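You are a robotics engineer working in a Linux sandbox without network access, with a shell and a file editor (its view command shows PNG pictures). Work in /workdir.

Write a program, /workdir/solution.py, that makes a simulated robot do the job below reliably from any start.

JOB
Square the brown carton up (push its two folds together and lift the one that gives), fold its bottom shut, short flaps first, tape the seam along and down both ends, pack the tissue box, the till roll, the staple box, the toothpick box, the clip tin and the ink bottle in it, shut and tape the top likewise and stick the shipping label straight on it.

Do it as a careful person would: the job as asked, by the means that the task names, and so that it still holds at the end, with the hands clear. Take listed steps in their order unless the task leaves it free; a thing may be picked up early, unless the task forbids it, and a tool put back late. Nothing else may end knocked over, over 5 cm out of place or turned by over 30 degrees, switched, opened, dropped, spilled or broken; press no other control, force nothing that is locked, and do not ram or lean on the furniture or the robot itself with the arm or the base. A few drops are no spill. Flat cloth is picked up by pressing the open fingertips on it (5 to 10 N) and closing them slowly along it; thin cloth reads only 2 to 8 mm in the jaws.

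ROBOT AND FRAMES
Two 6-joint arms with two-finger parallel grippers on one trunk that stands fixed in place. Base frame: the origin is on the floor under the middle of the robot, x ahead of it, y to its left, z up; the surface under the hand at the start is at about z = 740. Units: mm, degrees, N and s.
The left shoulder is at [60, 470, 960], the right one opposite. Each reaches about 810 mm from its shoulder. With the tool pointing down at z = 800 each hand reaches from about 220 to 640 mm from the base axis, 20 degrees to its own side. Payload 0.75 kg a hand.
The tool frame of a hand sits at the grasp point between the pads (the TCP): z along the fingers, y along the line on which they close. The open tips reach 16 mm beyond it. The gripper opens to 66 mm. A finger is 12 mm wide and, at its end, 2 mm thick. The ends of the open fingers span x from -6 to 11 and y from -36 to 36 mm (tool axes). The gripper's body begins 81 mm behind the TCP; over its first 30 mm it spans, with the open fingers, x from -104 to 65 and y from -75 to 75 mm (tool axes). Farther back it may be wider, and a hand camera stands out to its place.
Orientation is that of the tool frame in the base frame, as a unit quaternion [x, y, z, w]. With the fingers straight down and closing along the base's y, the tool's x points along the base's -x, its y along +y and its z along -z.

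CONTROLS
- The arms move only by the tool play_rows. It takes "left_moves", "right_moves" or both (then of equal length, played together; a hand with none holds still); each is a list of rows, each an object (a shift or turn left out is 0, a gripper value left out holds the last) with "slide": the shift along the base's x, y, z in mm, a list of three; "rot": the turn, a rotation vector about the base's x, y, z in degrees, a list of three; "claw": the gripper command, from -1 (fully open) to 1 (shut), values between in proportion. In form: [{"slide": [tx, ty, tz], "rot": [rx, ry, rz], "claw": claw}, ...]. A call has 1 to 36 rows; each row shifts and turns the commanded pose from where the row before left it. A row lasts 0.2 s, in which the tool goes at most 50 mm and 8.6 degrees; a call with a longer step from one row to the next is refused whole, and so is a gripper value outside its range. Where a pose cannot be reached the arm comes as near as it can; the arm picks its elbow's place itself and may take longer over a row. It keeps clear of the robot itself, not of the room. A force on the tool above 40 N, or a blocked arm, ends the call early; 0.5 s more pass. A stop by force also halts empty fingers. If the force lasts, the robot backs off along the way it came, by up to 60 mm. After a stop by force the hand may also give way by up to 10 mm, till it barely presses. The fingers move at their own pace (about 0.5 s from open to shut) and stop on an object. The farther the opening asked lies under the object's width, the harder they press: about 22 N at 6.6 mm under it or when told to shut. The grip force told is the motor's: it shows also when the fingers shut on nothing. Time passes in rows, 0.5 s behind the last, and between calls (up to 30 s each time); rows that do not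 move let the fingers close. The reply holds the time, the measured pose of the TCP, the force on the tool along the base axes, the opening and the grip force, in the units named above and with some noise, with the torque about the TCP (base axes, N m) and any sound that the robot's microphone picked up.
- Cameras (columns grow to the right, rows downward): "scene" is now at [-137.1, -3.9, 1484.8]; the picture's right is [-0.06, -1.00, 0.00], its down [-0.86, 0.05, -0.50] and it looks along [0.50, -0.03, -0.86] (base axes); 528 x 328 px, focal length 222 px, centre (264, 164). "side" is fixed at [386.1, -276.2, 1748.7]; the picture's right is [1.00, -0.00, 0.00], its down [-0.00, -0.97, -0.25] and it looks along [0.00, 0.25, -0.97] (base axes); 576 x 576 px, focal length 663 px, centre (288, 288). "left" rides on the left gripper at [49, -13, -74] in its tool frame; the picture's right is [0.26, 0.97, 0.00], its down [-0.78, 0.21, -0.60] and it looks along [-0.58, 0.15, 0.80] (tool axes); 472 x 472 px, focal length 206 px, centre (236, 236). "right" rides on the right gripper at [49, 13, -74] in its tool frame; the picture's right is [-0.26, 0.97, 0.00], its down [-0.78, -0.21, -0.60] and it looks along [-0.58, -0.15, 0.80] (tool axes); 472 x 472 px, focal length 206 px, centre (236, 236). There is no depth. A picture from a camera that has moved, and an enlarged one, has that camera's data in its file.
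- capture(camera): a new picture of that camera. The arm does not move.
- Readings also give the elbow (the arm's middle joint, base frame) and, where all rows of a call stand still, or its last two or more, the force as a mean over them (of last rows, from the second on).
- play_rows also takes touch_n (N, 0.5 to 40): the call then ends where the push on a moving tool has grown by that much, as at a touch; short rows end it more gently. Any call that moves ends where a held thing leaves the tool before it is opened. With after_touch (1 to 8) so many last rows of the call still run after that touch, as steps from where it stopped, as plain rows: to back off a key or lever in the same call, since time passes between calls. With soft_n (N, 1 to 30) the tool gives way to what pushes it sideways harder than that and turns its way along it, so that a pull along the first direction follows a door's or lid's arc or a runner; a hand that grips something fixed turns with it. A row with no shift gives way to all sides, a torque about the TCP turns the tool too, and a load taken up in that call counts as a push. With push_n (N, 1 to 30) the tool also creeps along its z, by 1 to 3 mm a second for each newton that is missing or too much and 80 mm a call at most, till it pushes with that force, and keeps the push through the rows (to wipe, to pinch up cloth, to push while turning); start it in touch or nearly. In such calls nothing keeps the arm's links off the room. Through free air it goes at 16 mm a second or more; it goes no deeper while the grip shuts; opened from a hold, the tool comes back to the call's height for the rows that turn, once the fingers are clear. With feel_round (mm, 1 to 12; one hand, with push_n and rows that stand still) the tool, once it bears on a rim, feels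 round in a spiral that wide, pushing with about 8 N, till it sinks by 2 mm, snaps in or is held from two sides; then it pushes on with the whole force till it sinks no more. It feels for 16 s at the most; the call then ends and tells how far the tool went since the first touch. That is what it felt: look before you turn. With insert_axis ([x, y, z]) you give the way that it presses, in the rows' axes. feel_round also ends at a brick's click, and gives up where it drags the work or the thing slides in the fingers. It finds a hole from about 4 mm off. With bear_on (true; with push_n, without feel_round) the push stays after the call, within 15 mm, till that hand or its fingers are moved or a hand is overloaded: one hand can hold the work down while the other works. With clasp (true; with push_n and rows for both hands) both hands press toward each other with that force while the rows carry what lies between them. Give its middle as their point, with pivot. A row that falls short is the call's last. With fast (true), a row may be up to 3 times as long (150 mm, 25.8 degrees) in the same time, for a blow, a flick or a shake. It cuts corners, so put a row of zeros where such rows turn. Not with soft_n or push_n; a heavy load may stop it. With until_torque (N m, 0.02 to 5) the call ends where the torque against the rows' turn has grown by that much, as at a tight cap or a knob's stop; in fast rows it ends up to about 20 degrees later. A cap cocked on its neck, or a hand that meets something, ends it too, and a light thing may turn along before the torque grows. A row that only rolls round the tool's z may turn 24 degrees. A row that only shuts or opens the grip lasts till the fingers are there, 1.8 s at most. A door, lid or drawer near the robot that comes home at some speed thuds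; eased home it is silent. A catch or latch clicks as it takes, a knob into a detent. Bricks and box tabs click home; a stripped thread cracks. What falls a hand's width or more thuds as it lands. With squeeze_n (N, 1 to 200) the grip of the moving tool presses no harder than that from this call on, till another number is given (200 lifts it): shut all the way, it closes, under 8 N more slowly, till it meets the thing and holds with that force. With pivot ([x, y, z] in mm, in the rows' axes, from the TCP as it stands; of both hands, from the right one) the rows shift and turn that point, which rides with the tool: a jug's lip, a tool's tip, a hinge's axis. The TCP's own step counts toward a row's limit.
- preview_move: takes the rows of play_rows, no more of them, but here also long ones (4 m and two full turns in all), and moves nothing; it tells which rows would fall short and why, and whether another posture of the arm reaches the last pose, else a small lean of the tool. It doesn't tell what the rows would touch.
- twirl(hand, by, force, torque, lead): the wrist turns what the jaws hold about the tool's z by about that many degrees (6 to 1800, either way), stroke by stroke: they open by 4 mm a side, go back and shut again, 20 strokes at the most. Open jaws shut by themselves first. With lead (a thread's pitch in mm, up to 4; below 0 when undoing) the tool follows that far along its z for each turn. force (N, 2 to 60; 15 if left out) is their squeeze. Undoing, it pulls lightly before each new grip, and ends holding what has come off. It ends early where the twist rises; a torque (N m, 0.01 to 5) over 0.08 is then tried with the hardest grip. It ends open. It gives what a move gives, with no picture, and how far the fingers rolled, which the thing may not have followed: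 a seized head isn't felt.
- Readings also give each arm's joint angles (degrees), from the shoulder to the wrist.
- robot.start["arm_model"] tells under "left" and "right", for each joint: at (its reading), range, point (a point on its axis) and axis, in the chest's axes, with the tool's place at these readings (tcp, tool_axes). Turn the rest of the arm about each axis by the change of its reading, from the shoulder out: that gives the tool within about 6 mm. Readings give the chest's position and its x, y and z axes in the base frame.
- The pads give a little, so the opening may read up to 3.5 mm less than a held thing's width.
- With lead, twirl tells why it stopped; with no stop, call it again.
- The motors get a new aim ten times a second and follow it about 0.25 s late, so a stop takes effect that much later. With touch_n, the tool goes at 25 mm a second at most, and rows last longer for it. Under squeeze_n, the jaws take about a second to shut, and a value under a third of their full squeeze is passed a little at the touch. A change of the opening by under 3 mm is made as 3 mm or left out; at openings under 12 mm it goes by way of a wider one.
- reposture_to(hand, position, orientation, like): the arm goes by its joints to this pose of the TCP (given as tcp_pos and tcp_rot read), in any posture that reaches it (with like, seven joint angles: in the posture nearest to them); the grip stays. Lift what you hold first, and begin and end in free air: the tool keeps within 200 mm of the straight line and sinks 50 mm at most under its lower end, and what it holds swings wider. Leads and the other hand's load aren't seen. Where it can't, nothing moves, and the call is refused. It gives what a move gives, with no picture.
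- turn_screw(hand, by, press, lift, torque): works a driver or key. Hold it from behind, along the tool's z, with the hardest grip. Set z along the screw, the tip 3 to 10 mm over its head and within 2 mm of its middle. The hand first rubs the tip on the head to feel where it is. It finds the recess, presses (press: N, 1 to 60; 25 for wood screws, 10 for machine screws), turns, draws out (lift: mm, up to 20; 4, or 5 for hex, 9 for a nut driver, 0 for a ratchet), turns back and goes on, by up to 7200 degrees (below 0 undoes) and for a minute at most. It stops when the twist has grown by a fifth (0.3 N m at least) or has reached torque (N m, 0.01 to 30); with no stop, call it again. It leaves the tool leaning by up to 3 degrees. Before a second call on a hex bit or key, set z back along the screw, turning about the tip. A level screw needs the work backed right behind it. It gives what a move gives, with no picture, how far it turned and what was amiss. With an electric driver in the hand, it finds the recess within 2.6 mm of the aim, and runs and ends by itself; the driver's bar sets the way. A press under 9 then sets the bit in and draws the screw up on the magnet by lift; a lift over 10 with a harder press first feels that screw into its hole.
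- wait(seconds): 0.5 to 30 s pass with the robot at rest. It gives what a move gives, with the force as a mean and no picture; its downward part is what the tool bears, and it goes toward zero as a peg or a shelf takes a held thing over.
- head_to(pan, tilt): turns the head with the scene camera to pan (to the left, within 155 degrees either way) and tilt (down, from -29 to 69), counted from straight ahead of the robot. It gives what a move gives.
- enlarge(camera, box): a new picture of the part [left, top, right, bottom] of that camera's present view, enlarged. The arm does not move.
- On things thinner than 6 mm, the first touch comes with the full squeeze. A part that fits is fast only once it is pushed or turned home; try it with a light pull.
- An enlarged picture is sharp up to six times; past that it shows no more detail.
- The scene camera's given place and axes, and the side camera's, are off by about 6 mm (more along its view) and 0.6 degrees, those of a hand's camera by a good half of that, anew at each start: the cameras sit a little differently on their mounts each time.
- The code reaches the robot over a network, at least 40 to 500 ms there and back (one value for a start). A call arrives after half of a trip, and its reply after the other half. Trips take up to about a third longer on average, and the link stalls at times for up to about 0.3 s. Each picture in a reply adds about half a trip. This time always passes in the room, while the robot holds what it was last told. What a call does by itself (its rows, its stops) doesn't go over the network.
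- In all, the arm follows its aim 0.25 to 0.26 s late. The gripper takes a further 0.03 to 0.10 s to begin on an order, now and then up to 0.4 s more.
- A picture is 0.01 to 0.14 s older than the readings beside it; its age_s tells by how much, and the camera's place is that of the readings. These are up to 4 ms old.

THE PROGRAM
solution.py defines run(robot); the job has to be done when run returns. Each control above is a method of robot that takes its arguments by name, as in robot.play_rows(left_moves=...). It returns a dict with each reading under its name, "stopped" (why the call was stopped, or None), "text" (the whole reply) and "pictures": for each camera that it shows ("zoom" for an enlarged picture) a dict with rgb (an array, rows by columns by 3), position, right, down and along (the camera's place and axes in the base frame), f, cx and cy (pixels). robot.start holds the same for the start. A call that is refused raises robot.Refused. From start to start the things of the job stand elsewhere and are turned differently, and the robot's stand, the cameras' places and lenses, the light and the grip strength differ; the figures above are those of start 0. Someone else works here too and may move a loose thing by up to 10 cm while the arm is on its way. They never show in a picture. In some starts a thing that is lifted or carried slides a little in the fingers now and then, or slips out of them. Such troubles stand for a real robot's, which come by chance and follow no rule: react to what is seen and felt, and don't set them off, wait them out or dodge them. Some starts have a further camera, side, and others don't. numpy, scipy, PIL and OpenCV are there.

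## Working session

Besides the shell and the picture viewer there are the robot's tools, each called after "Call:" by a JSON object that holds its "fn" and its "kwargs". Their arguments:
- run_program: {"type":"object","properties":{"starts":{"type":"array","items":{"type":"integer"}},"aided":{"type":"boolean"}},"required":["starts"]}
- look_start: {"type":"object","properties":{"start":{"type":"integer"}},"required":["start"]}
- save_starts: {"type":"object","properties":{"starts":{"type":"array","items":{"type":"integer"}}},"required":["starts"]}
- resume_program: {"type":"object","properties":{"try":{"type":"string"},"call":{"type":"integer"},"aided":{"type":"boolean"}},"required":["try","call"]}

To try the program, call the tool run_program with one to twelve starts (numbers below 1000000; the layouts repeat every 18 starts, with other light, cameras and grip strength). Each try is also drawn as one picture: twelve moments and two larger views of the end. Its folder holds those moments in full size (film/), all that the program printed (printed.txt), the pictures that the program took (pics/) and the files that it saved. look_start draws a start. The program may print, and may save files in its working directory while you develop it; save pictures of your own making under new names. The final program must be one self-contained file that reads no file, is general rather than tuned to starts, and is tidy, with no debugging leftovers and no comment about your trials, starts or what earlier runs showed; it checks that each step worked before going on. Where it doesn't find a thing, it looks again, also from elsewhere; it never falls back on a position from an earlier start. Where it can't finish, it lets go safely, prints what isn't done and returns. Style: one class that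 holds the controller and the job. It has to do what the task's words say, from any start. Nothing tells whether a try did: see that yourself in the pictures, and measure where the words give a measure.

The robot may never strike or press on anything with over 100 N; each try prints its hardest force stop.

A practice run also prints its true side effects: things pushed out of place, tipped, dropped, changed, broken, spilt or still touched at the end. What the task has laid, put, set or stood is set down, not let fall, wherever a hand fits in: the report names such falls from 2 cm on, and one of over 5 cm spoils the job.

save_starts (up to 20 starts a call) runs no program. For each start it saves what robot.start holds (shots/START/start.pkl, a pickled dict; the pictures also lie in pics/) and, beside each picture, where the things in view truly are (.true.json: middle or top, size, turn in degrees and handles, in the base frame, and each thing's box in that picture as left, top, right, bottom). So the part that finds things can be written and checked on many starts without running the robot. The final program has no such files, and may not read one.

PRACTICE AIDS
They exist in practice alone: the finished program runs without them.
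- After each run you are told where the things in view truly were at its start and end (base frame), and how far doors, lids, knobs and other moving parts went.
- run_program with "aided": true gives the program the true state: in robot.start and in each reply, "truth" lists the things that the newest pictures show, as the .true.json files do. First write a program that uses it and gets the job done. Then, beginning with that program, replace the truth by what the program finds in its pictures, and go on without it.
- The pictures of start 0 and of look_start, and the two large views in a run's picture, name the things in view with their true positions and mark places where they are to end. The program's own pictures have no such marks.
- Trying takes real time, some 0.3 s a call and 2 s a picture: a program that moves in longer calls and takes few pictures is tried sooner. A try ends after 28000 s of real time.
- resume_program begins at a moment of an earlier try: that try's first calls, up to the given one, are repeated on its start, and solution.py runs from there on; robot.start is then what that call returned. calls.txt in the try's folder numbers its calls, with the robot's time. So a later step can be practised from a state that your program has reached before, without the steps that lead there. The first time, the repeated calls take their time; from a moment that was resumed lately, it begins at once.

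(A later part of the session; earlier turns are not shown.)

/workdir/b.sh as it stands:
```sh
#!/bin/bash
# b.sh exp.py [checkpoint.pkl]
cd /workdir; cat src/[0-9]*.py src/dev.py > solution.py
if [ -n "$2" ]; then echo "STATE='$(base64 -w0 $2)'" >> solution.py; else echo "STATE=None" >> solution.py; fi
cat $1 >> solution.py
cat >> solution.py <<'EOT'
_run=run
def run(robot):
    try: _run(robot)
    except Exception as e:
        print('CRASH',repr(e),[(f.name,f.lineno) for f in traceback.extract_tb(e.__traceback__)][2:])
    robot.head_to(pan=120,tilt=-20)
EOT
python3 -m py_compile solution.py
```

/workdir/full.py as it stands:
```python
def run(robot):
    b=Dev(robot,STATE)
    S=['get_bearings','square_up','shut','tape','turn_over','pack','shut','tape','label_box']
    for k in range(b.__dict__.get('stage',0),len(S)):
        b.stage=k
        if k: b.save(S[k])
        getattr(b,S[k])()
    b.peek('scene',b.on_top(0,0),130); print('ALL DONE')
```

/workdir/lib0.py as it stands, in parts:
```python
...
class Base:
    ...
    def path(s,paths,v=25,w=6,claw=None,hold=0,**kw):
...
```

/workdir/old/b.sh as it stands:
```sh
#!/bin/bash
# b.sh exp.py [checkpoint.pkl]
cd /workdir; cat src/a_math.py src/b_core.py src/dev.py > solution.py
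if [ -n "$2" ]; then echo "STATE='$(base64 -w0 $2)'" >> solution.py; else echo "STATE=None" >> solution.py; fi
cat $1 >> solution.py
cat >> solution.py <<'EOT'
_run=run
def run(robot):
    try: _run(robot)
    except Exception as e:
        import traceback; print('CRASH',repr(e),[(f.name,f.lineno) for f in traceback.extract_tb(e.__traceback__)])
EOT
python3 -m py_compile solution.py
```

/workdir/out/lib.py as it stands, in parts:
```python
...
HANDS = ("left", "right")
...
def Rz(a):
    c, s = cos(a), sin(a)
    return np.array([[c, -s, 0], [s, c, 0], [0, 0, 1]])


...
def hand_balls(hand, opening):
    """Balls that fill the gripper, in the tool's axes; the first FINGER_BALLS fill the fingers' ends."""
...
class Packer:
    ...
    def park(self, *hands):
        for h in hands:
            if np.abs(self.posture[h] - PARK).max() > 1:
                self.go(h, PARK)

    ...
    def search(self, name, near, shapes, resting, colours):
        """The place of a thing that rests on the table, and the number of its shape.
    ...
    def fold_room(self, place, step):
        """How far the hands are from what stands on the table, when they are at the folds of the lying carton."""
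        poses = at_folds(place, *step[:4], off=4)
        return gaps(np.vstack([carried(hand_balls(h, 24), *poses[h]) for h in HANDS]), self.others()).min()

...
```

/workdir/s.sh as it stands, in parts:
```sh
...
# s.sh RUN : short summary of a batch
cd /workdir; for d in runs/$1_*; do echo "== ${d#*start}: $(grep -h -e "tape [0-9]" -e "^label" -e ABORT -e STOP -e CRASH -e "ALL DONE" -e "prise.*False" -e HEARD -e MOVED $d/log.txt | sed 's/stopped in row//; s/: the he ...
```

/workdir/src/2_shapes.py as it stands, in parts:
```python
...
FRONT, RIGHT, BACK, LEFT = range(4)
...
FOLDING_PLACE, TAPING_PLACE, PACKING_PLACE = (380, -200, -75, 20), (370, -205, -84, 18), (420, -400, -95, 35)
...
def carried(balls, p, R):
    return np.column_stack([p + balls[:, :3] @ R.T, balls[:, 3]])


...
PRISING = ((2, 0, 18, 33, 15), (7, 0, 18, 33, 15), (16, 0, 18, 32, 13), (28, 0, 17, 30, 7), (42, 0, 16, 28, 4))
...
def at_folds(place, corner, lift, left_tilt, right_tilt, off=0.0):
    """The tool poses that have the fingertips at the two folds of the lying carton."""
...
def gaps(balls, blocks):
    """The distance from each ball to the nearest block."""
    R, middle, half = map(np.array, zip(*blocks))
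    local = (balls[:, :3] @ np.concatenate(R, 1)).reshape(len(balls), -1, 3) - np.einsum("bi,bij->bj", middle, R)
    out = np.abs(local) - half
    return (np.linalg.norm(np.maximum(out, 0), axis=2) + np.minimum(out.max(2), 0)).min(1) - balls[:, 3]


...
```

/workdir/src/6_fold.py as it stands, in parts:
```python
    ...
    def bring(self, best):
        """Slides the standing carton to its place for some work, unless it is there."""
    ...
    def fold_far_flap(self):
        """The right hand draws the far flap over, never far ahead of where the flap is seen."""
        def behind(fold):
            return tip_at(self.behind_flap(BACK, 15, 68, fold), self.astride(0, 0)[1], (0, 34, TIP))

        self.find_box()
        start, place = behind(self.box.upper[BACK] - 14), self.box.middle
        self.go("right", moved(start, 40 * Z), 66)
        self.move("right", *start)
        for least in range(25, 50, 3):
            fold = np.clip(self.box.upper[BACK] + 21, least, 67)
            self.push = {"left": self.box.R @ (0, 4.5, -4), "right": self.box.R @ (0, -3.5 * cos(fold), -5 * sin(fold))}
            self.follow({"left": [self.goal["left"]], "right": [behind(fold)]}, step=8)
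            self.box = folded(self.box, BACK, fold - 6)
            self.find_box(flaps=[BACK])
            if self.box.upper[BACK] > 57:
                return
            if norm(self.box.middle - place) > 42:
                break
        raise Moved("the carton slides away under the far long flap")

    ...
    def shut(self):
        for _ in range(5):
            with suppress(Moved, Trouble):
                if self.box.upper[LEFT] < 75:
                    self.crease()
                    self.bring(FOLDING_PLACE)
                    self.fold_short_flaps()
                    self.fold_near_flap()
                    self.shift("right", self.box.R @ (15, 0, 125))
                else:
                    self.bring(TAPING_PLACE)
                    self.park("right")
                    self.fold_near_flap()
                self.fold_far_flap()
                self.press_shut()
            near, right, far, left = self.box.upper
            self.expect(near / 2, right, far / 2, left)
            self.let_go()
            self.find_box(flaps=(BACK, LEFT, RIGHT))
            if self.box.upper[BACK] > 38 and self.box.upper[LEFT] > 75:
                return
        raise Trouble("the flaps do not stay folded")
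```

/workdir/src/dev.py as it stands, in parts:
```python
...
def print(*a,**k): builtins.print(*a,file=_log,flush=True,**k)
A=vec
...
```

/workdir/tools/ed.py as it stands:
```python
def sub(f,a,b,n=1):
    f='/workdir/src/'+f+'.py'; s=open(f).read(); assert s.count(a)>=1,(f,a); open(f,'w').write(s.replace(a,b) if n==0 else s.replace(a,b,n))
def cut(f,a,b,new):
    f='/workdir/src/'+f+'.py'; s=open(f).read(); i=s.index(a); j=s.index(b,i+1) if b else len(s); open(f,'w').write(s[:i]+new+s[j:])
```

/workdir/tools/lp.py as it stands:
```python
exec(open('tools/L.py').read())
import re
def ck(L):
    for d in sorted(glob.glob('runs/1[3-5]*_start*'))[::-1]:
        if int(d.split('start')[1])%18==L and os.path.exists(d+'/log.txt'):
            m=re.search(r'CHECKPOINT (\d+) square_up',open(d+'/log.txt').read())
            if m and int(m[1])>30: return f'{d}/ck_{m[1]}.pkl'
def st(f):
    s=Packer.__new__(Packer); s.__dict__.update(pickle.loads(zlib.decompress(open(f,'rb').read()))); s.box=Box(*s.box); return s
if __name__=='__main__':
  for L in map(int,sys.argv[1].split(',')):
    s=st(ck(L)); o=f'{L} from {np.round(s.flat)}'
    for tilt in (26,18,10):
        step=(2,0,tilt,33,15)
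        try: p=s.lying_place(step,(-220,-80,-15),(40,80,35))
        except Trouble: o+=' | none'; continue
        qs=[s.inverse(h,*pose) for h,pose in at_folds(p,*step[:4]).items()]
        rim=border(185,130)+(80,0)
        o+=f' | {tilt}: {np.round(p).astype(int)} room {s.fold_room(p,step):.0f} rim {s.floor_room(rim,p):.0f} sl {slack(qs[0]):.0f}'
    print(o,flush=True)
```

Call:
{"fn": "run_program", "kwargs": {"starts": [307,73,82,75,78,48,68,304], "aided": true}}

```text
start 307: the program ran to its end; ended at 343 s after 197 calls; force stops 0; side effects: none; picture: runs/153_start307/film.png
truly, at the start (base frame, mm): tissue box middle [415.0, 258.0, 768.0], turned 2.0 degrees; brown carton inside top [443.0, -63.0, 823.0], turned -111.0 degrees; till roll middle [421.0, 102.0, 776.0], turned -88.0 degrees; staple box middle [319.0, 254.0, 761.0], turned 2.0 degrees; toothpick box middle [325.0, 98.0, 763.0], turned 2.0 degrees; clip tin middle [322.0, 176.0, 762.0], turned -88.0 degrees; ink bottle middle [418.0, 180.0, 779.0], turned -88.0 degrees; shipping label middle [533.0, 184.0, 823.0], turned -88.0 degrees; brown carton back bottom flap middle [341.0, -195.0, 751.0], turned to 0.0 degrees (shut 90.0, open 0.0); brown carton front bottom flap middle [400.0, -46.0, 742.0], turned to 0.0 degrees (shut 90.0, open 0.0); brown carton left bottom flap middle [413.0, -24.0, 748.0], turned to 0.0 degrees (shut 90.0, open 0.0); brown carton back wall middle [426.0, -228.0, 751.0], turned to 178.0 degrees (shut 90.0, open 0.0); brown carton left wall middle [494.0, -56.0, 748.0], turned to 2.0 degrees (shut 90.0, open 0.0); goods board middle [453.0, 181.0, 744.0], turned -88.0 degrees; label feeder middle [559.0, 185.0, 785.0], turned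 -88.0 degrees; brown carton back top flap middle [511.0, -262.0, 751.0], turned to 0.0 degrees (shut 90.0, open 0.0)
truly, at the end (base frame, mm): brown carton middle [274.0, -193.0, 871.0], turned -94.0 degrees; tissue box middle [415.0, 258.0, 768.0], turned 2.0 degrees; brown carton inside top [356.0, -199.0, 916.0], turned -94.0 degrees; till roll middle [421.0, 102.0, 776.0], turned -88.0 degrees; staple box middle [319.0, 254.0, 761.0], turned 2.0 degrees; toothpick box middle [325.0, 98.0, 763.0], turned 2.0 degrees; clip tin middle [322.0, 176.0, 762.0], turned -88.0 degrees; ink bottle middle [418.0, 180.0, 779.0], turned -88.0 degrees; shipping label middle [533.0, 184.0, 823.0], turned -88.0 degrees; brown carton right wall middle [347.0, -306.0, 871.0], turned to 89.4 degrees (shut 90.0, open 0.0); brown carton right bottom flap middle [351.0, -266.0, 920.0], turned to 87.1 degrees (shut 90.0, open 0.0); red tape gun middle [512.0, -481.0, 777.0], turned 2.0 degrees; brown carton right top flap middle [347.0, -306.0, 784.0], turned to 0.0 degrees (shut 90.0, open 0.0); brown carton back bottom flap middle [409.0, -205.0, 951.0], turned to 44.6 degrees (shut 90.0, open 0.0); brown carton front bottom flap middle [302.0, -195.0, 952.0], turned to 43.4 degrees (shut 90.0, open 0.0); tape gun board middle [514.0, -484.0, 744.0], turned -88.0 degrees
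truly, parts that move: brown carton back bottom flap turns from 90 (shut) to 0 (open) degrees: 0 at the start, -7.9 to 90.3 on the way, 44.6 at the end; brown carton front bottom flap turns from 90 (shut) to 0 (open) degrees: 0 at the start, -1.6 to 90.3 on the way, 43.4 at the end; brown carton left bottom flap turns from 90 (shut) to 0 (open) degrees: 0 at the start, -0.4 to 95 on the way, 87 at the end; brown carton back wall turns from 90 (shut) to 0 (open) degrees: 178 at the start, 45 to 178 on the way, 90.6 at the end; brown carton left wall turns from 90 (shut) to 0 (open) degrees: 2 at the start, 2 to 135 on the way, 89.4 at the end; brown carton back top flap turns from 90 (shut) to 0 (open) degrees: 0 at the start, 0 to 6.7 on the way, 1.6 at the end; brown carton right bottom flap turns from 90 (shut) to 0 (open) degrees: -0 at the start, -0 to 105.4 on the way, 87.1 at the end; brown carton left top flap turns from 90 (shut) to 0 (open) degrees: 0 at the start, -0.3 to 0 on the way, -0.3 at the end

start 73: the program ran to its end; ended at 348 s after 194 calls; force stops 0; side effects: none; picture: runs/153_start73/film.png
truly, at the start (base frame, mm): tissue box middle [415.0, 258.0, 768.0], turned 2.0 degrees; brown carton inside top [443.0, -63.0, 823.0], turned -111.0 degrees; till roll middle [421.0, 102.0, 776.0], turned -88.0 degrees; staple box middle [319.0, 254.0, 761.0], turned 2.0 degrees; toothpick box middle [325.0, 98.0, 763.0], turned 2.0 degrees; clip tin middle [322.0, 176.0, 762.0], turned -88.0 degrees; ink bottle middle [418.0, 180.0, 779.0], turned -88.0 degrees; shipping label middle [533.0, 184.0, 823.0], turned -88.0 degrees; brown carton back bottom flap middle [341.0, -195.0, 751.0], turned to 0.0 degrees (shut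 90.0, open 0.0); brown carton back wall middle [426.0, -228.0, 751.0], turned to 178.0 degrees (shut 90.0, open 0.0); brown carton front bottom flap middle [400.0, -46.0, 742.0], turned to 0.0 degrees (shut 90.0, open 0.0); brown carton left bottom flap middle [413.0, -24.0, 748.0], turned to 0.0 degrees (shut 90.0, open 0.0); brown carton left wall middle [494.0, -56.0, 748.0], turned to 2.0 degrees (shut 90.0, open 0.0); brown carton back top flap middle [511.0, -262.0, 751.0], turned to 0.0 degrees (shut 90.0, open 0.0); goods board middle [453.0, 181.0, 744.0], turned -88.0 degrees; brown carton front top flap middle [570.0, -113.0, 742.0], turned to 0.0 degrees (shut 90.0, open 0.0)
truly, at the end (base frame, mm): brown carton middle [278.0, -203.0, 871.0], turned -87.0 degrees; tissue box middle [415.0, 258.0, 768.0], turned 2.0 degrees; brown carton inside top [359.0, -199.0, 916.0], turned -87.0 degrees; till roll middle [421.0, 102.0, 776.0], turned -88.0 degrees; staple box middle [319.0, 254.0, 761.0], turned 2.0 degrees; toothpick box middle [325.0, 98.0, 763.0], turned 2.0 degrees; clip tin middle [322.0, 176.0, 762.0], turned -88.0 degrees; ink bottle middle [418.0, 180.0, 779.0], turned -88.0 degrees; shipping label middle [533.0, 184.0, 823.0], turned -88.0 degrees; brown carton right wall middle [365.0, -306.0, 871.0], turned to 89.9 degrees (shut 90.0, open 0.0); brown carton right bottom flap middle [363.0, -265.0, 921.0], turned to 86.7 degrees (shut 90.0, open 0.0); brown carton front bottom flap middle [306.0, -202.0, 951.0], turned to 44.1 degrees (shut 90.0, open 0.0); red tape gun middle [512.0, -481.0, 777.0], turned 2.0 degrees; brown carton right top flap middle [365.0, -306.0, 784.0], turned to 0.0 degrees (shut 90.0, open 0.0); tape gun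 board middle [514.0, -484.0, 744.0], turned -88.0 degrees; brown carton back bottom flap middle [413.0, -196.0, 951.0], turned to 44.4 degrees (shut 90.0, open 0.0)
truly, parts that move: brown carton back bottom flap turns from 90 (shut) to 0 (open) degrees: 0 at the start, -7.7 to 90.3 on the way, 44.4 at the end; brown carton back wall turns from 90 (shut) to 0 (open) degrees: 178 at the start, 45 to 178 on the way, 90.1 at the end; brown carton front bottom flap turns from 90 (shut) to 0 (open) degrees: 0 at the start, -1.5 to 90.3 on the way, 44.1 at the end; brown carton left bottom flap turns from 90 (shut) to 0 (open) degrees: 0 at the start, -0.1 to 97.7 on the way, 86.6 at the end; brown carton left wall turns from 90 (shut) to 0 (open) degrees: 2 at the start, 2 to 135 on the way, 89.9 at the end; brown carton back top flap turns from 90 (shut) to 0 (open) degrees: 0 at the start, 0 to 4.7 on the way, 1.7 at the end; brown carton front top flap turns from 90 (shut) to 0 (open) degrees: 0 at the start, -1 to 6.1 on the way, 0.3 at the end; brown carton right bottom flap turns from 90 (shut) to 0 (open) degrees: -0 at the start, -0 to 107.8 on the way, 86.7 at the end

start 82: the program ran to its end; ended at 404 s after 240 calls; force stops 0; side effects: none; picture: runs/153_start82/film.png
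truly, at the start (base frame, mm): tissue box middle [453.0, 236.0, 768.0], turned 7.0 degrees; brown carton inside top [436.0, -119.0, 823.0], turned -101.0 degrees; till roll middle [473.0, 81.0, 776.0], turned -83.0 degrees; staple box middle [357.0, 224.0, 761.0], turned 7.0 degrees; toothpick box middle [377.0, 69.0, 763.0], turned 7.0 degrees; clip tin middle [367.0, 146.0, 762.0], turned -83.0 degrees; ink bottle middle [463.0, 159.0, 779.0], turned -83.0 degrees; shipping label middle [577.0, 173.0, 823.0], turned -83.0 degrees; goods board middle [498.0, 163.0, 744.0], turned -83.0 degrees; brown carton left bottom flap middle [399.0, -87.0, 748.0], turned to 0.0 degrees (shut 90.0, open 0.0); brown carton front bottom flap middle [390.0, -110.0, 742.0], turned to 0.0 degrees (shut 90.0, open 0.0); label feeder middle [603.0, 176.0, 785.0], turned -83.0 degrees; brown carton left wall middle [484.0, -103.0, 748.0], turned to 2.0 degrees (shut 90.0, open 0.0); brown carton back bottom flap middle [359.0, -267.0, 751.0], turned to 0.0 degrees (shut 90.0, open 0.0); brown carton back wall middle [449.0, -285.0, 751.0], turned to 178.0 degrees (shut 90.0, open 0.0); brown carton left top flap middle [570.0, -120.0, 748.0], turned to 0.0 degrees (shut 90.0, open 0.0)
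truly, at the end (base frame, mm): brown carton middle [270.0, -199.0, 871.0], turned -86.0 degrees; tissue box middle [453.0, 236.0, 768.0], turned 7.0 degrees; brown carton inside top [351.0, -193.0, 916.0], turned -86.0 degrees; till roll middle [473.0, 81.0, 776.0], turned -83.0 degrees; staple box middle [357.0, 224.0, 761.0], turned 7.0 degrees; toothpick box middle [377.0, 69.0, 763.0], turned 7.0 degrees; clip tin middle [367.0, 146.0, 762.0], turned -83.0 degrees; ink bottle middle [463.0, 159.0, 779.0], turned -83.0 degrees; shipping label middle [577.0, 173.0, 823.0], turned -83.0 degrees; brown carton right wall middle [359.0, -301.0, 871.0], turned to 89.5 degrees (shut 90.0, open 0.0); brown carton right bottom flap middle [356.0, -260.0, 920.0], turned to 87.0 degrees (shut 90.0, open 0.0); red tape gun middle [443.0, -473.0, 777.0], turned -10.0 degrees; tape gun board middle [444.0, -477.0, 744.0], turned -100.0 degrees; brown carton front bottom flap middle [297.0, -197.0, 952.0], turned to 43.5 degrees (shut 90.0, open 0.0); brown carton right top flap middle [359.0, -300.0, 784.0], turned to 0.1 degrees (shut 90.0, open 0.0); brown carton back bottom flap middle [405.0, -191.0, 952.0], turned to 43.1 degrees (shut 90.0, open 0.0)
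truly, parts that move: brown carton left bottom flap turns from 90 (shut) to 0 (open) degrees: 0 at the start, 0 to 101.5 on the way, 87 at the end; brown carton front bottom flap turns from 90 (shut) to 0 (open) degrees: 0 at the start, -1.5 to 90.2 on the way, 43.5 at the end; brown carton left wall turns from 90 (shut) to 0 (open) degrees: 2 at the start, 2 to 135 on the way, 89.5 at the end; brown carton back bottom flap turns from 90 (shut) to 0 (open) degrees: 0 at the start, -6.6 to 89.8 on the way, 43.1 at the end; brown carton back wall turns from 90 (shut) to 0 (open) degrees: 178 at the start, 45 to 178 on the way, 90.5 at the end; brown carton left top flap turns from 90 (shut) to 0 (open) degrees: 0 at the start, -0.3 to 0 on the way, -0.3 at the end; brown carton back top flap turns from 90 (shut) to 0 (open) degrees: 0 at the start, -1.3 to 1.8 on the way, 0.6 at the end; brown carton right bottom flap turns from 90 (shut) to 0 (open) degrees: -0 at the start, -0.1 to 101 on the way, 87 at the end

start 75: the program ran to its end; ended at 412 s after 228 calls; force stops 0; side effects: none; picture: runs/153_start75/film.png
truly, at the start (base frame, mm): brown carton middle [462.0, -32.0, 742.0], turned -90.0 degrees; tissue box middle [451.0, 301.0, 768.0], turned -5.0 degrees; brown carton inside top [417.0, -31.0, 823.0], turned -90.0 degrees; till roll middle [438.0, 145.0, 776.0], turned -95.0 degrees; staple box middle [354.0, 308.0, 761.0], turned -5.0 degrees; toothpick box middle [341.0, 153.0, 763.0], turned -5.0 degrees; clip tin middle [348.0, 231.0, 762.0], turned -95.0 degrees; ink bottle middle [444.0, 223.0, 779.0], turned -95.0 degrees; shipping label middle [559.0, 213.0, 823.0], turned -95.0 degrees; goods board middle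 [479.0, 220.0, 744.0], turned -95.0 degrees; label feeder middle [585.0, 211.0, 785.0], turned -95.0 degrees; brown carton front bottom flap middle [370.0, -31.0, 742.0], turned to 0.0 degrees (shut 90.0, open 0.0); brown carton left bottom flap middle [374.0, -6.0, 748.0], turned to 0.0 degrees (shut 90.0, open 0.0); brown carton back bottom flap middle [370.0, -191.0, 751.0], turned to 0.0 degrees (shut 90.0, open 0.0); brown carton left wall middle [462.0, -6.0, 748.0], turned to 2.0 degrees (shut 90.0, open 0.0); brown carton back wall middle [462.0, -191.0, 751.0], turned to 178.0 degrees (shut 90.0, open 0.0)
truly, at the end (base frame, mm): brown carton middle [265.0, -124.0, 871.0], turned -107.0 degrees; tissue box middle [451.0, 301.0, 768.0], turned -5.0 degrees; brown carton inside top [343.0, -148.0, 916.0], turned -107.0 degrees; till roll middle [438.0, 145.0, 776.0], turned -95.0 degrees; staple box middle [354.0, 308.0, 761.0], turned -5.0 degrees; toothpick box middle [341.0, 153.0, 763.0], turned -5.0 degrees; clip tin middle [348.0, 231.0, 762.0], turned -95.0 degrees; ink bottle middle [444.0, 223.0, 779.0], turned -95.0 degrees; shipping label middle [559.0, 213.0, 823.0], turned -95.0 degrees; brown carton right wall middle [312.0, -251.0, 871.0], turned to 89.3 degrees (shut 90.0, open 0.0); brown carton right bottom flap middle [324.0, -213.0, 920.0], turned to 87.3 degrees (shut 90.0, open 0.0); red tape gun middle [498.0, -374.0, 777.0], turned -2.0 degrees; brown carton back bottom flap middle [394.0, -166.0, 951.0], turned to 44.3 degrees (shut 90.0, open 0.0); tape gun board middle [500.0, -378.0, 744.0], turned -92.0 degrees; brown carton right top flap middle [311.0, -251.0, 784.0], turned to -0.0 degrees (shut 90.0, open 0.0); brown carton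 front bottom flap middle [291.0, -132.0, 952.0], turned to 43.3 degrees (shut 90.0, open 0.0)
truly, parts that move: brown carton front bottom flap turns from 90 (shut) to 0 (open) degrees: 0 at the start, -1.6 to 90.3 on the way, 43.3 at the end; brown carton left bottom flap turns from 90 (shut) to 0 (open) degrees: 0 at the start, 0 to 95.8 on the way, 87.2 at the end; brown carton back bottom flap turns from 90 (shut) to 0 (open) degrees: 0 at the start, -6.8 to 90.3 on the way, 44.3 at the end; brown carton left wall turns from 90 (shut) to 0 (open) degrees: 2 at the start, 2 to 134.5 on the way, 89.3 at the end; brown carton back wall turns from 90 (shut) to 0 (open) degrees: 178 at the start, 45.5 to 178 on the way, 90.7 at the end; brown carton left top flap turns from 90 (shut) to 0 (open) degrees: 0 at the start, 0 to 0 on the way, 0 at the end; brown carton front top flap turns from 90 (shut) to 0 (open) degrees: 0 at the start, 0 to 0 on the way, -0 at the end; brown carton right bottom flap turns from 90 (shut) to 0 (open) degrees: -0 at the start, -0 to 104.6 on the way, 87.3 at the end

start 78: the program ran to its end; ended at 366 s after 220 calls; force stops 0; side effects: none; picture: runs/153_start78/film.png
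truly, at the start (base frame, mm): brown carton middle [451.0, -121.0, 742.0], turned -82.0 degrees; tissue box middle [427.0, 229.0, 768.0], turned 2.0 degrees; brown carton inside top [407.0, -127.0, 823.0], turned -82.0 degrees; till roll middle [433.0, 73.0, 776.0], turned -88.0 degrees; staple box middle [330.0, 225.0, 761.0], turned 2.0 degrees; toothpick box middle [336.0, 69.0, 763.0], turned 2.0 degrees; clip tin middle [333.0, 147.0, 762.0], turned -88.0 degrees; ink bottle middle [430.0, 151.0, 779.0], turned -88.0 degrees; shipping label middle [545.0, 155.0, 823.0], turned -88.0 degrees; brown carton left bottom flap middle [361.0, -108.0, 748.0], turned to 0.0 degrees (shut 90.0, open 0.0); brown carton front bottom flap middle [361.0, -133.0, 742.0], turned to 0.0 degrees (shut 90.0, open 0.0); brown carton left wall middle [448.0, -96.0, 748.0], turned to 2.0 degrees (shut 90.0, open 0.0); brown carton back bottom flap middle [383.0, -292.0, 751.0], turned to 0.0 degrees (shut 90.0, open 0.0); goods board middle [465.0, 152.0, 744.0], turned -88.0 degrees; brown carton left top flap middle [535.0, -84.0, 748.0], turned to 0.0 degrees (shut 90.0, open 0.0); brown carton back wall middle [473.0, -279.0, 751.0], turned to 178.0 degrees (shut 90.0, open 0.0)
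truly, at the end (base frame, mm): brown carton middle [315.0, -171.0, 871.0], turned -91.0 degrees; tissue box middle [427.0, 229.0, 768.0], turned 2.0 degrees; brown carton inside top [397.0, -173.0, 916.0], turned -91.0 degrees; till roll middle [433.0, 73.0, 776.0], turned -88.0 degrees; staple box middle [330.0, 225.0, 761.0], turned 2.0 degrees; toothpick box middle [336.0, 69.0, 763.0], turned 2.0 degrees; clip tin middle [333.0, 147.0, 762.0], turned -88.0 degrees; ink bottle middle [430.0, 151.0, 779.0], turned -88.0 degrees; shipping label middle [545.0, 155.0, 823.0], turned -88.0 degrees; red tape gun middle [436.0, -486.0, 777.0], turned -1.0 degrees; brown carton right wall middle [395.0, -281.0, 871.0], turned to 89.1 degrees (shut 90.0, open 0.0); brown carton right bottom flap middle [396.0, -241.0, 920.0], turned to 87.4 degrees (shut 90.0, open 0.0); tape gun board middle [438.0, -489.0, 744.0], turned -91.0 degrees; brown carton front bottom flap middle [343.0, -172.0, 952.0], turned to 43.7 degrees (shut 90.0, open 0.0); brown carton right top flap middle [395.0, -281.0, 784.0], turned to 0.4 degrees (shut 90.0, open 0.0); brown carton back bottom flap middle [451.0, -177.0, 952.0], turned to 43.8 degrees (shut 90.0, open 0.0)
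truly, parts that move: brown carton left bottom flap turns from 90 (shut) to 0 (open) degrees: 0 at the start, 0 to 99.2 on the way, 87.4 at the end; brown carton front bottom flap turns from 90 (shut) to 0 (open) degrees: 0 at the start, -1.5 to 90.2 on the way, 43.7 at the end; brown carton left wall turns from 90 (shut) to 0 (open) degrees: 2 at the start, 2 to 135 on the way, 89.1 at the end; brown carton back bottom flap turns from 90 (shut) to 0 (open) degrees: 0 at the start, -6.8 to 90.2 on the way, 43.8 at the end; brown carton left top flap turns from 90 (shut) to 0 (open) degrees: 0 at the start, -1.3 to 0 on the way, -1.2 at the end; brown carton back wall turns from 90 (shut) to 0 (open) degrees: 178 at the start, 45 to 178 on the way, 90.9 at the end; brown carton right bottom flap turns from 90 (shut) to 0 (open) degrees: -0 at the start, -0 to 100.5 on the way, 87.4 at the end; brown carton front top flap turns from 90 (shut) to 0 (open) degrees: 0 at the start, -0.8 to 0 on the way, -0.8 at the end

start 48: the program ran to its end; ended at 468 s after 225 calls; force stops 0; side effects: none; picture: runs/153_start48/film.png
truly, at the start (base frame, mm): tissue box middle [419.0, 191.0, 768.0], turned 7.0 degrees; brown carton inside top [461.0, -133.0, 823.0], turned -83.0 degrees; till roll middle [437.0, 36.0, 776.0], turned -83.0 degrees; staple box middle [322.0, 180.0, 761.0], turned 7.0 degrees; toothpick box middle [340.0, 25.0, 763.0], turned 7.0 degrees; clip tin middle [331.0, 103.0, 762.0], turned -83.0 degrees; ink bottle middle [428.0, 114.0, 779.0], turned -83.0 degrees; shipping label middle [542.0, 127.0, 823.0], turned -83.0 degrees; brown carton left bottom flap middle [416.0, -113.0, 748.0], turned to 0.0 degrees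 (shut 90.0, open 0.0); brown carton front bottom flap middle [415.0, -139.0, 742.0], turned to 0.0 degrees (shut 90.0, open 0.0); brown carton left wall middle [502.0, -103.0, 748.0], turned to 2.0 degrees (shut 90.0, open 0.0); brown carton back bottom flap middle [433.0, -298.0, 751.0], turned to 0.0 degrees (shut 90.0, open 0.0); brown carton back wall middle [524.0, -287.0, 751.0], turned to 178.0 degrees (shut 90.0, open 0.0); brown carton left top flap middle [589.0, -93.0, 748.0], turned to 0.0 degrees (shut 90.0, open 0.0); brown carton front top flap middle [596.0, -118.0, 742.0], turned to 0.0 degrees (shut 90.0, open 0.0); goods board middle [462.0, 118.0, 744.0], turned -83.0 degrees
truly, at the end (base frame, mm): brown carton middle [330.0, -169.0, 871.0], turned -93.0 degrees; tissue box middle [419.0, 191.0, 768.0], turned 7.0 degrees; brown carton inside top [412.0, -173.0, 916.0], turned -93.0 degrees; till roll middle [437.0, 36.0, 776.0], turned -83.0 degrees; staple box middle [322.0, 180.0, 761.0], turned 7.0 degrees; toothpick box middle [340.0, 25.0, 763.0], turned 7.0 degrees; clip tin middle [331.0, 103.0, 762.0], turned -83.0 degrees; ink bottle middle [428.0, 114.0, 779.0], turned -83.0 degrees; shipping label middle [542.0, 127.0, 823.0], turned -83.0 degrees; brown carton right wall middle [406.0, -281.0, 871.0], turned to 89.3 degrees (shut 90.0, open 0.0); brown carton right bottom flap middle [408.0, -240.0, 920.0], turned to 87.3 degrees (shut 90.0, open 0.0); red tape gun middle [494.0, -504.0, 777.0], turned -3.0 degrees; tape gun board middle [495.0, -507.0, 744.0], turned -93.0 degrees; brown carton front bottom flap middle [358.0, -170.0, 951.0], turned to 44.5 degrees (shut 90.0, open 0.0); brown carton right top flap middle [406.0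, -281.0, 784.0], turned to -0.0 degrees (shut 90.0, open 0.0); brown carton back bottom flap middle [464.0, -178.0, 951.0], turned to 45.1 degrees (shut 90.0, open 0.0)
truly, parts that move: brown carton left bottom flap turns from 90 (shut) to 0 (open) degrees: 0 at the start, 0 to 99.8 on the way, 87.3 at the end; brown carton front bottom flap turns from 90 (shut) to 0 (open) degrees: 0 at the start, -2.1 to 90.2 on the way, 44.5 at the end; brown carton left wall turns from 90 (shut) to 0 (open) degrees: 2 at the start, 2 to 135 on the way, 89.3 at the end; brown carton back bottom flap turns from 90 (shut) to 0 (open) degrees: 0 at the start, -7.9 to 90.2 on the way, 45.1 at the end; brown carton back wall turns from 90 (shut) to 0 (open) degrees: 178 at the start, 45 to 178 on the way, 90.7 at the end; brown carton left top flap turns from 90 (shut) to 0 (open) degrees: 0 at the start, -0.3 to 0 on the way, -0.3 at the end; brown carton front top flap turns from 90 (shut) to 0 (open) degrees: 0 at the start, 0 to 0 on the way, 0 at the end; brown carton right bottom flap turns from 90 (shut) to 0 (open) degrees: -0 at the start, -0.7 to 100.7 on the way, 87.3 at the end

start 68: the program ran to its end; ended at 427 s after 226 calls; force stops 0; side effects: none; picture: runs/153_start68/film.png
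truly, at the start (base frame, mm): brown carton middle [451.0, -82.0, 742.0], turned -97.0 degrees; tissue box middle [400.0, 284.0, 768.0], turned 33.0 degrees; brown carton inside top [406.0, -76.0, 823.0], turned -97.0 degrees; till roll middle [484.0, 153.0, 776.0], turned -57.0 degrees; staple box middle [319.0, 232.0, 761.0], turned 33.0 degrees; toothpick box middle [402.0, 101.0, 763.0], turned 33.0 degrees; clip tin middle [361.0, 166.0, 762.0], turned -57.0 degrees; ink bottle middle [442.0, 218.0, 779.0], turned -57.0 degrees; shipping label middle [539.0, 280.0, 823.0], turned -57.0 degrees; brown carton left bottom flap middle [367.0, -46.0, 748.0], turned to 0.0 degrees (shut 90.0, open 0.0); brown carton front bottom flap middle [360.0, -70.0, 742.0], turned to 0.0 degrees (shut 90.0, open 0.0); brown carton left wall middle [454.0, -57.0, 748.0], turned to 2.0 degrees (shut 90.0, open 0.0); brown carton back bottom flap middle [339.0, -229.0, 751.0], turned to 0.0 degrees (shut 90.0, open 0.0); goods board middle [472.0, 237.0, 744.0], turned -57.0 degrees; brown carton back wall middle [430.0, -241.0, 751.0], turned to 178.0 degrees (shut 90.0, open 0.0); label feeder middle [561.0, 294.0, 785.0], turned -57.0 degrees
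truly, at the end (base frame, mm): brown carton middle [310.0, -163.0, 871.0], turned -94.0 degrees; tissue box middle [400.0, 284.0, 768.0], turned 33.0 degrees; brown carton inside top [392.0, -168.0, 916.0], turned -94.0 degrees; till roll middle [484.0, 153.0, 776.0], turned -57.0 degrees; staple box middle [319.0, 232.0, 761.0], turned 33.0 degrees; toothpick box middle [402.0, 101.0, 763.0], turned 33.0 degrees; clip tin middle [361.0, 166.0, 762.0], turned -57.0 degrees; ink bottle middle [442.0, 218.0, 779.0], turned -57.0 degrees; shipping label middle [539.0, 280.0, 823.0], turned -57.0 degrees; red tape gun middle [428.0, -468.0, 777.0], turned -18.0 degrees; brown carton right wall middle [385.0, -275.0, 871.0], turned to 89.6 degrees (shut 90.0, open 0.0); brown carton right bottom flap middle [388.0, -235.0, 920.0], turned to 86.9 degrees (shut 90.0, open 0.0); tape gun board middle [428.0, -472.0, 744.0], turned -108.0 degrees; brown carton right top flap middle [385.0, -275.0, 784.0], turned to 0.0 degrees (shut 90.0, open 0.0); brown carton front bottom flap middle [338.0, -165.0, 952.0], turned to 43.8 degrees (shut 90.0, open 0.0); brown carton back bottom flap middle [445.0, -173.0, 951.0], turned to 44.1 degrees (shut 90.0, open 0.0)
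truly, parts that move: brown carton left bottom flap turns from 90 (shut) to 0 (open) degrees: 0 at the start, -0.3 to 97.1 on the way, 86.9 at the end; brown carton front bottom flap turns from 90 (shut) to 0 (open) degrees: 0 at the start, -1.5 to 90.3 on the way, 43.8 at the end; brown carton left wall turns from 90 (shut) to 0 (open) degrees: 2 at the start, 2 to 135 on the way, 89.6 at the end; brown carton back bottom flap turns from 90 (shut) to 0 (open) degrees: 0 at the start, -9.3 to 90.2 on the way, 44.1 at the end; brown carton back wall turns from 90 (shut) to 0 (open) degrees: 178 at the start, 45 to 178 on the way, 90.4 at the end; brown carton right bottom flap turns from 90 (shut) to 0 (open) degrees: -0 at the start, -0 to 102.5 on the way, 86.9 at the end; brown carton left top flap turns from 90 (shut) to 0 (open) degrees: 0 at the start, -0.8 to 0 on the way, -0.8 at the end; brown carton front top flap turns from 90 (shut) to 0 (open) degrees: 0 at the start, -0.2 to 0.1 on the way, -0.2 at the end

start 304: the program ran to its end; ended at 408 s after 251 calls; force stops 0; side effects: none; picture: runs/153_start304/film.png
truly, at the start (base frame, mm): tissue box middle [549.0, 166.0, 768.0], turned -105.0 degrees; brown carton inside top [495.0, -169.0, 823.0], turned -109.0 degrees; till roll middle [398.0, 206.0, 776.0], turned 165.0 degrees; staple box middle [574.0, 259.0, 761.0], turned -105.0 degrees; toothpick box middle [423.0, 300.0, 763.0], turned -105.0 degrees; clip tin middle [499.0, 279.0, 762.0], turned 165.0 degrees; ink bottle middle [473.0, 186.0, 779.0], turned 165.0 degrees; shipping label middle [443.0, 75.0, 823.0], turned 165.0 degrees; label feeder middle [437.0, 50.0, 785.0], turned 165.0 degrees; goods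 board middle [464.0, 152.0, 744.0], turned 165.0 degrees; brown carton left bottom flap middle [463.0, -131.0, 748.0], turned to 0.0 degrees (shut 90.0, open 0.0); brown carton front bottom flap middle [451.0, -154.0, 742.0], turned to 0.0 degrees (shut 90.0, open 0.0); brown carton back bottom flap middle [400.0, -306.0, 751.0], turned to 0.0 degrees (shut 90.0, open 0.0); brown carton left wall middle [545.0, -159.0, 748.0], turned to 2.0 degrees (shut 90.0, open 0.0); brown carton back wall middle [487.0, -335.0, 751.0], turned to 178.0 degrees (shut 90.0, open 0.0); brown carton left top flap middle [628.0, -187.0, 748.0], turned to 0.0 degrees (shut 90.0, open 0.0)
truly, at the end (base frame, mm): brown carton middle [342.0, -167.0, 871.0], turned -101.0 degrees; tissue box middle [549.0, 166.0, 768.0], turned -105.0 degrees; brown carton inside top [422.0, -183.0, 916.0], turned -101.0 degrees; till roll middle [398.0, 206.0, 776.0], turned 165.0 degrees; staple box middle [574.0, 259.0, 761.0], turned -105.0 degrees; toothpick box middle [423.0, 300.0, 763.0], turned -105.0 degrees; clip tin middle [499.0, 279.0, 762.0], turned 165.0 degrees; ink bottle middle [473.0, 186.0, 779.0], turned 165.0 degrees; shipping label middle [443.0, 75.0, 823.0], turned 165.0 degrees; brown carton right wall middle [401.0, -289.0, 871.0], turned to 89.3 degrees (shut 90.0, open 0.0); brown carton right bottom flap middle [409.0, -249.0, 920.0], turned to 87.3 degrees (shut 90.0, open 0.0); red tape gun middle [528.0, -565.0, 777.0], turned 11.0 degrees; brown carton right top flap middle [401.0, -289.0, 784.0], turned to 0.0 degrees (shut 90.0, open 0.0); tape gun board middle [530.0, -568.0, 744.0], turned -79.0 degrees; brown carton front bottom flap middle [369.0, -173.0,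 952.0], turned to 43.4 degrees (shut 90.0, open 0.0); brown carton back bottom flap middle [474.0, -196.0, 951.0], turned to 44.0 degrees (shut 90.0, open 0.0)
truly, parts that move: brown carton left bottom flap turns from 90 (shut) to 0 (open) degrees: 0 at the start, -1.2 to 96.5 on the way, 87.2 at the end; brown carton front bottom flap turns from 90 (shut) to 0 (open) degrees: 0 at the start, -2.1 to 90.3 on the way, 43.4 at the end; brown carton back bottom flap turns from 90 (shut) to 0 (open) degrees: 0 at the start, -8.2 to 90.3 on the way, 44 at the end; brown carton left wall turns from 90 (shut) to 0 (open) degrees: 2 at the start, 2 to 135 on the way, 89.3 at the end; brown carton back wall turns from 90 (shut) to 0 (open) degrees: 178 at the start, 45 to 178 on the way, 90.7 at the end; brown carton left top flap turns from 90 (shut) to 0 (open) degrees: 0 at the start, 0 to 0 on the way, 0 at the end; brown carton back top flap turns from 90 (shut) to 0 (open) degrees: 0 at the start, 0 to 1.7 on the way, 1.7 at the end; brown carton right bottom flap turns from 90 (shut) to 0 (open) degrees: -0 at the start, -0 to 102.4 on the way, 87.3 at the end
```

```bash
cd /workdir && for d in runs/153_*; do echo "== ${d#*start}: $(grep -h -e "^prise" -e STOP -e ABORT -e CRASH -e "ALL DONE" $d/log.txt | sed 's/: the held thing left.*/ left/' | cut -c1-150 | tr '\n' ';')"; grep -h "box U.*x\(6\|12\|16\|32\) " $d/log.txt | sed 's/  */ /g; s/\[ /[/g; s/ err.*//; s/box U//' | tr '\n' ';'; echo; done
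```

```text
== 304: prise room 2.5 [ 368 -188  -93];prise 1.3 True ground 0.9 dent 10;   [164] STOP stopped in row 2 (right hand) left;   ABORT suppressed injected ['shut', 'fold_far_flap', 'f'];ALL DONE;
[214]  [416 -195 -78 89 63 88 19 90] q=0.58x6 off [-2 -5 -6 2];[216]  [406 -199 -83 89 62 90 30 88] q=0.64x6 off [-10 -3 -5 0];[224]  [430 -180 -89 89 33 86 11 86] q=0.69x16 off [24 19 -6 -1];[237]  [427 -181 -94 88 56 87 27 88] q=0.64x6 off [-4 -2 -5 0];[239]  [421 -184 -97 89 57 83 43 83] q=0.65x6 off [-6 -3 -4 0];[241]  [419 -184 -98 89 58 86 64 86] q=0.66x6 off [-2 0 -1 0];[250]  [422 -182 -101 89 44 89 44 85] q=0.63x16 off [3 3 -2 0];
== 307: prise room 16.1 [378 -97 -97];prise 1.3 True ground -0.6 dent 9;   [129] STOP stopped in row 2 (right hand) left;ALL DONE;
[179]  [373 -194 -78 89 63 86 16 90] q=0.52x6 off [-2 -7 -6 1];[181]  [355 -197 -83 88 60 86 19 88] q=0.59x6 off [-18 -3 -6 0];[183]  [347 -200 -86 88 59 87 29 86] q=0.56x6 off [-8 -3 -3 0];[185]  [342 -202 -89 89 59 88 42 86] q=0.43x12 off [-5 -1 -3 1];[187]  [347 -201 -89 89 58 86 63 86] q=0.58x6 off [5 0 0 0];[196]  [352 -197 -95 90 46 88 45 83] q=0.65x16 off [5 4 -6 1];
== 48: prise room 9.7 [ 334 -154  -91];prise 1.3 True ground 3.4 dent 10;   [136] STOP stopped in row 1 (right hand) left;   ABORT suppressed injected ['shut', 'fold_far_flap', 'f'];ALL DONE;
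[190]  [385 -209 -79 88 62 86 20 87] q=0.58x6 off [0 -6 -7 1];[192]  [375 -211 -83 89 59 86 33 86] q=0.60x6 off [-10 -2 -5 1];[194]  [374 -212 -84 89 59 88 53 85] q=0.61x6 off [-1 0 0 0];[202]  [397 -183 -92 90 34 86 26 84] q=0.72x16 off [24 29 -9 1];[213]  [412 -180 -93 89 56 87 52 86] q=0.65x6 off [10 3 0 0];[215]  [415 -179 -93 89 56 85 63 84] q=0.61x6 off [3 1 0 0];[224]  [421 -177 -94 89 44 88 45 82] q=0.68x16 off [7 3 -1 0];
== 68: prise room 22.8 [ 386 -116  -51];prise 1.3 True ground 1.1 dent 8;   [142] STOP stopped in row 2 (right hand) left;   ABORT suppressed injected ['shut', 'fold_far_flap', 'f'];ALL DONE;
[192]  [371 -196 -75 88 60 87 18 87] q=0.51x12 off [1 -6 -5 1];[194]  [356 -200 -81 89 61 88 25 82] q=0.57x6 off [-15 -4 -6 1];[196]  [349 -201 -83 89 60 88 40 80] q=0.54x6 off [-7 -2 -2 0];[198]  [349 -202 -84 89 61 87 62 82] q=0.53x6 off [0 -1 0 0];[206]  [378 -180 -88 90 35 86 30 83] q=0.67x16 off [29 22 -5 1];[216]  [391 -178 -87 90 58 87 57 84] q=0.59x6 off [8 2 1 0];[225]  [387 -171 -94 90 44 89 44 89] q=0.63x16 off [-4 7 -7 0];
== 73: prise room 16.2 [379 -95 -96];prise 1.3 True ground 0.4 dent 8;ALL DONE;
[178]  [365 -192 -80 90 58 87 13 84] q=0.52x12 off [-5 -6 -7 1];[180]  [355 -195 -84 91 57 86 22 81] q=0.52x6 off [-10 -3 -5 1];[182]  [353 -197 -85 91 59 87 41 80] q=0.61x6 off [-2 -2 -1 0];[184]  [353 -198 -85 90 59 88 62 83] q=0.62x6 off [0 -1 0 -1];[193]  [356 -197 -87 90 44 88 45 87] q=0.67x16 off [3 1 -2 0];
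== 75: prise room 4.8 [334 -30 -91];prise 1.3 True ground -0.7 dent 10;   ABORT suppressed injected ['shut', 'fold_far_flap', 'f'];ALL DONE;
[185]  [365 -151 -78 87 63 89 16 89] q=0.64x6 off [-4 -7 -6 0];[193]  [387 -126 -86 88 32 86 2 89] q=0.72x16 off [22 26 -8 1];[210]  [363 -150 -92 88 61 88 14 88] q=0.66x6 off [-11 -5 -6 0];[212]  [350 -154 -99 88 65 91 21 87] q=0.58x6 off [-12 -5 -6 0];[214]  [348 -158 -102 89 74 91 37 90] q=0.53x6 off [-2 -4 -4 1];[216]  [339 -156 -103 89 61 93 52 89] q=0.45x12 off [-9 2 0 0];[218]  [339 -156 -102 88 60 95 64 88] q=0.46x12 off [0 -1 0 -1];[227]  [340 -153 -108 89 47 90 45 88] q=0.61x16 off [1 3 -5 1];
== 78: prise room 5.2 [ 387 -104  -88];prise 1.3 True ground 2.8 dent 9;   [131] STOP stopped in row 3 (right hand) left;   ABORT suppressed injected ['shut', 'fold_far_flap', 'f'];ALL DONE;
[185]  [371 -200 -76 88 62 86 19 87] q=0.62x6 off [0 -7 -5 1];[187]  [360 -204 -82 89 60 87 30 83] q=0.68x6 off [-11 -4 -6 1];[195]  [386 -182 -86 88 36 84 10 86] q=0.68x16 off [26 21 -4 0];[206]  [395 -178 -90 88 57 88 24 87] q=0.71x6 off [0 3 -4 0];[208]  [394 -179 -91 89 57 88 43 84] q=0.70x6 off [-1 -1 -1 1];[210]  [394 -178 -91 89 58 86 63 85] q=0.71x6 off [0 0 0 1];[219]  [397 -177 -92 89 44 89 44 88] q=0.68x16 off [3 1 -1 0];
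== 82: prise room 0.6 [ 492 -108  -74];prise 1.3 True ground 2.6 dent 5;ALL DONE;
[226]  [376 -199 -76 88 63 87 20 89] q=0.58x6 off [1 -6 -6 1];[228]  [363 -202 -82 89 62 88 29 85] q=0.63x6 off [-13 -3 -6 1];[230]  [360 -204 -83 89 58 89 89 86] q=0.66x6 off [-3 -1 -1 0];[239]  [355 -199 -86 89 44 88 44 86] q=0.68x16 off [-4 5 -3 0];
```

```bash
cd /workdir && python3 - <<'E'
import sys; sys.path.insert(0,'tools')
from ed import *
sub('6_fold','if self.box.upper[BACK] > 57:','if min(fold, self.box.upper[BACK]) > 57:')
sub('6_fold','''                    self.bring(TAPING_PLACE)
                    self.park("right")''','''                    self.bring(FOLDING_PLACE)
                    self.park("right")''')
E
python3 - <<'E'
import sys; sys.argv=['x']
__name__='m'
exec(open('tools/lp.py').read())
for n,p in ((82,(492,-108,-74)),(304,(368,-188,-93)),(75,(334,-30,-91)),(78,(387,-104,-88)),(48,(334,-154,-91))):
    d=f'runs/153_start{n}'; m=re.search(r'CHECKPOINT (\d+) square_up',open(d+'/log.txt').read()); s=st(f'{d}/ck_{m[1]}.pkl'); p=A(*p)
    poses=at_folds(p,*PRISING[0][:4],off=4); o=[]
    for h in HANDS:
        b=carried(hand_balls(h,24),*poses[h])
        for name,bs in s.things.items():
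            if name not in('table','carton'):
                g=gaps(b,bs); o.append((round(g.min(),1),h,name,int(g.argmin())))
    print(n,[tuple(map(str,x)) for x in sorted(o)[:3]],'by offset',[round(s.fold_room(p+Rz(p[2])@(0,k,0),PRISING[0])) for k in(-12,0,15,30,45)])
E
```

```text
82 [('2.1', 'right', 'tape gun', '23'), ('4.7', 'left', 'till roll', '19'), ('17.0', 'left', 'goods board', '11')] by offset [-8, 2, -3, -7, 0]
304 [('2.1', 'left', 'label', '41'), ('29.7', 'right', 'gun board', '14'), ('46.8', 'left', 'goods board', '15')] by offset [14, 2, -9, -12, -15]
75 [('5.5', 'right', 'gun board', '6'), ('9.0', 'right', 'tape gun', '22'), ('10.9', 'left', 'toothpick box', '15')] by offset [12, 6, -4, -4, -8]
78 [('5.3', 'left', 'toothpick box', '14'), ('5.9', 'left', 'goods board', '7'), ('6.2', 'right', 'tape gun', '41')] by offset [5, 5, 1, -10, -13]
48 [('9.3', 'left', 'goods board', '7'), ('9.5', 'left', 'toothpick box', '15'), ('10.8', 'right', 'gun board', '6')] by offset [8, 9, -1, -4, -6]
```

```bash
cd /workdir
./b.sh full.py
```

```text
(no output)
```

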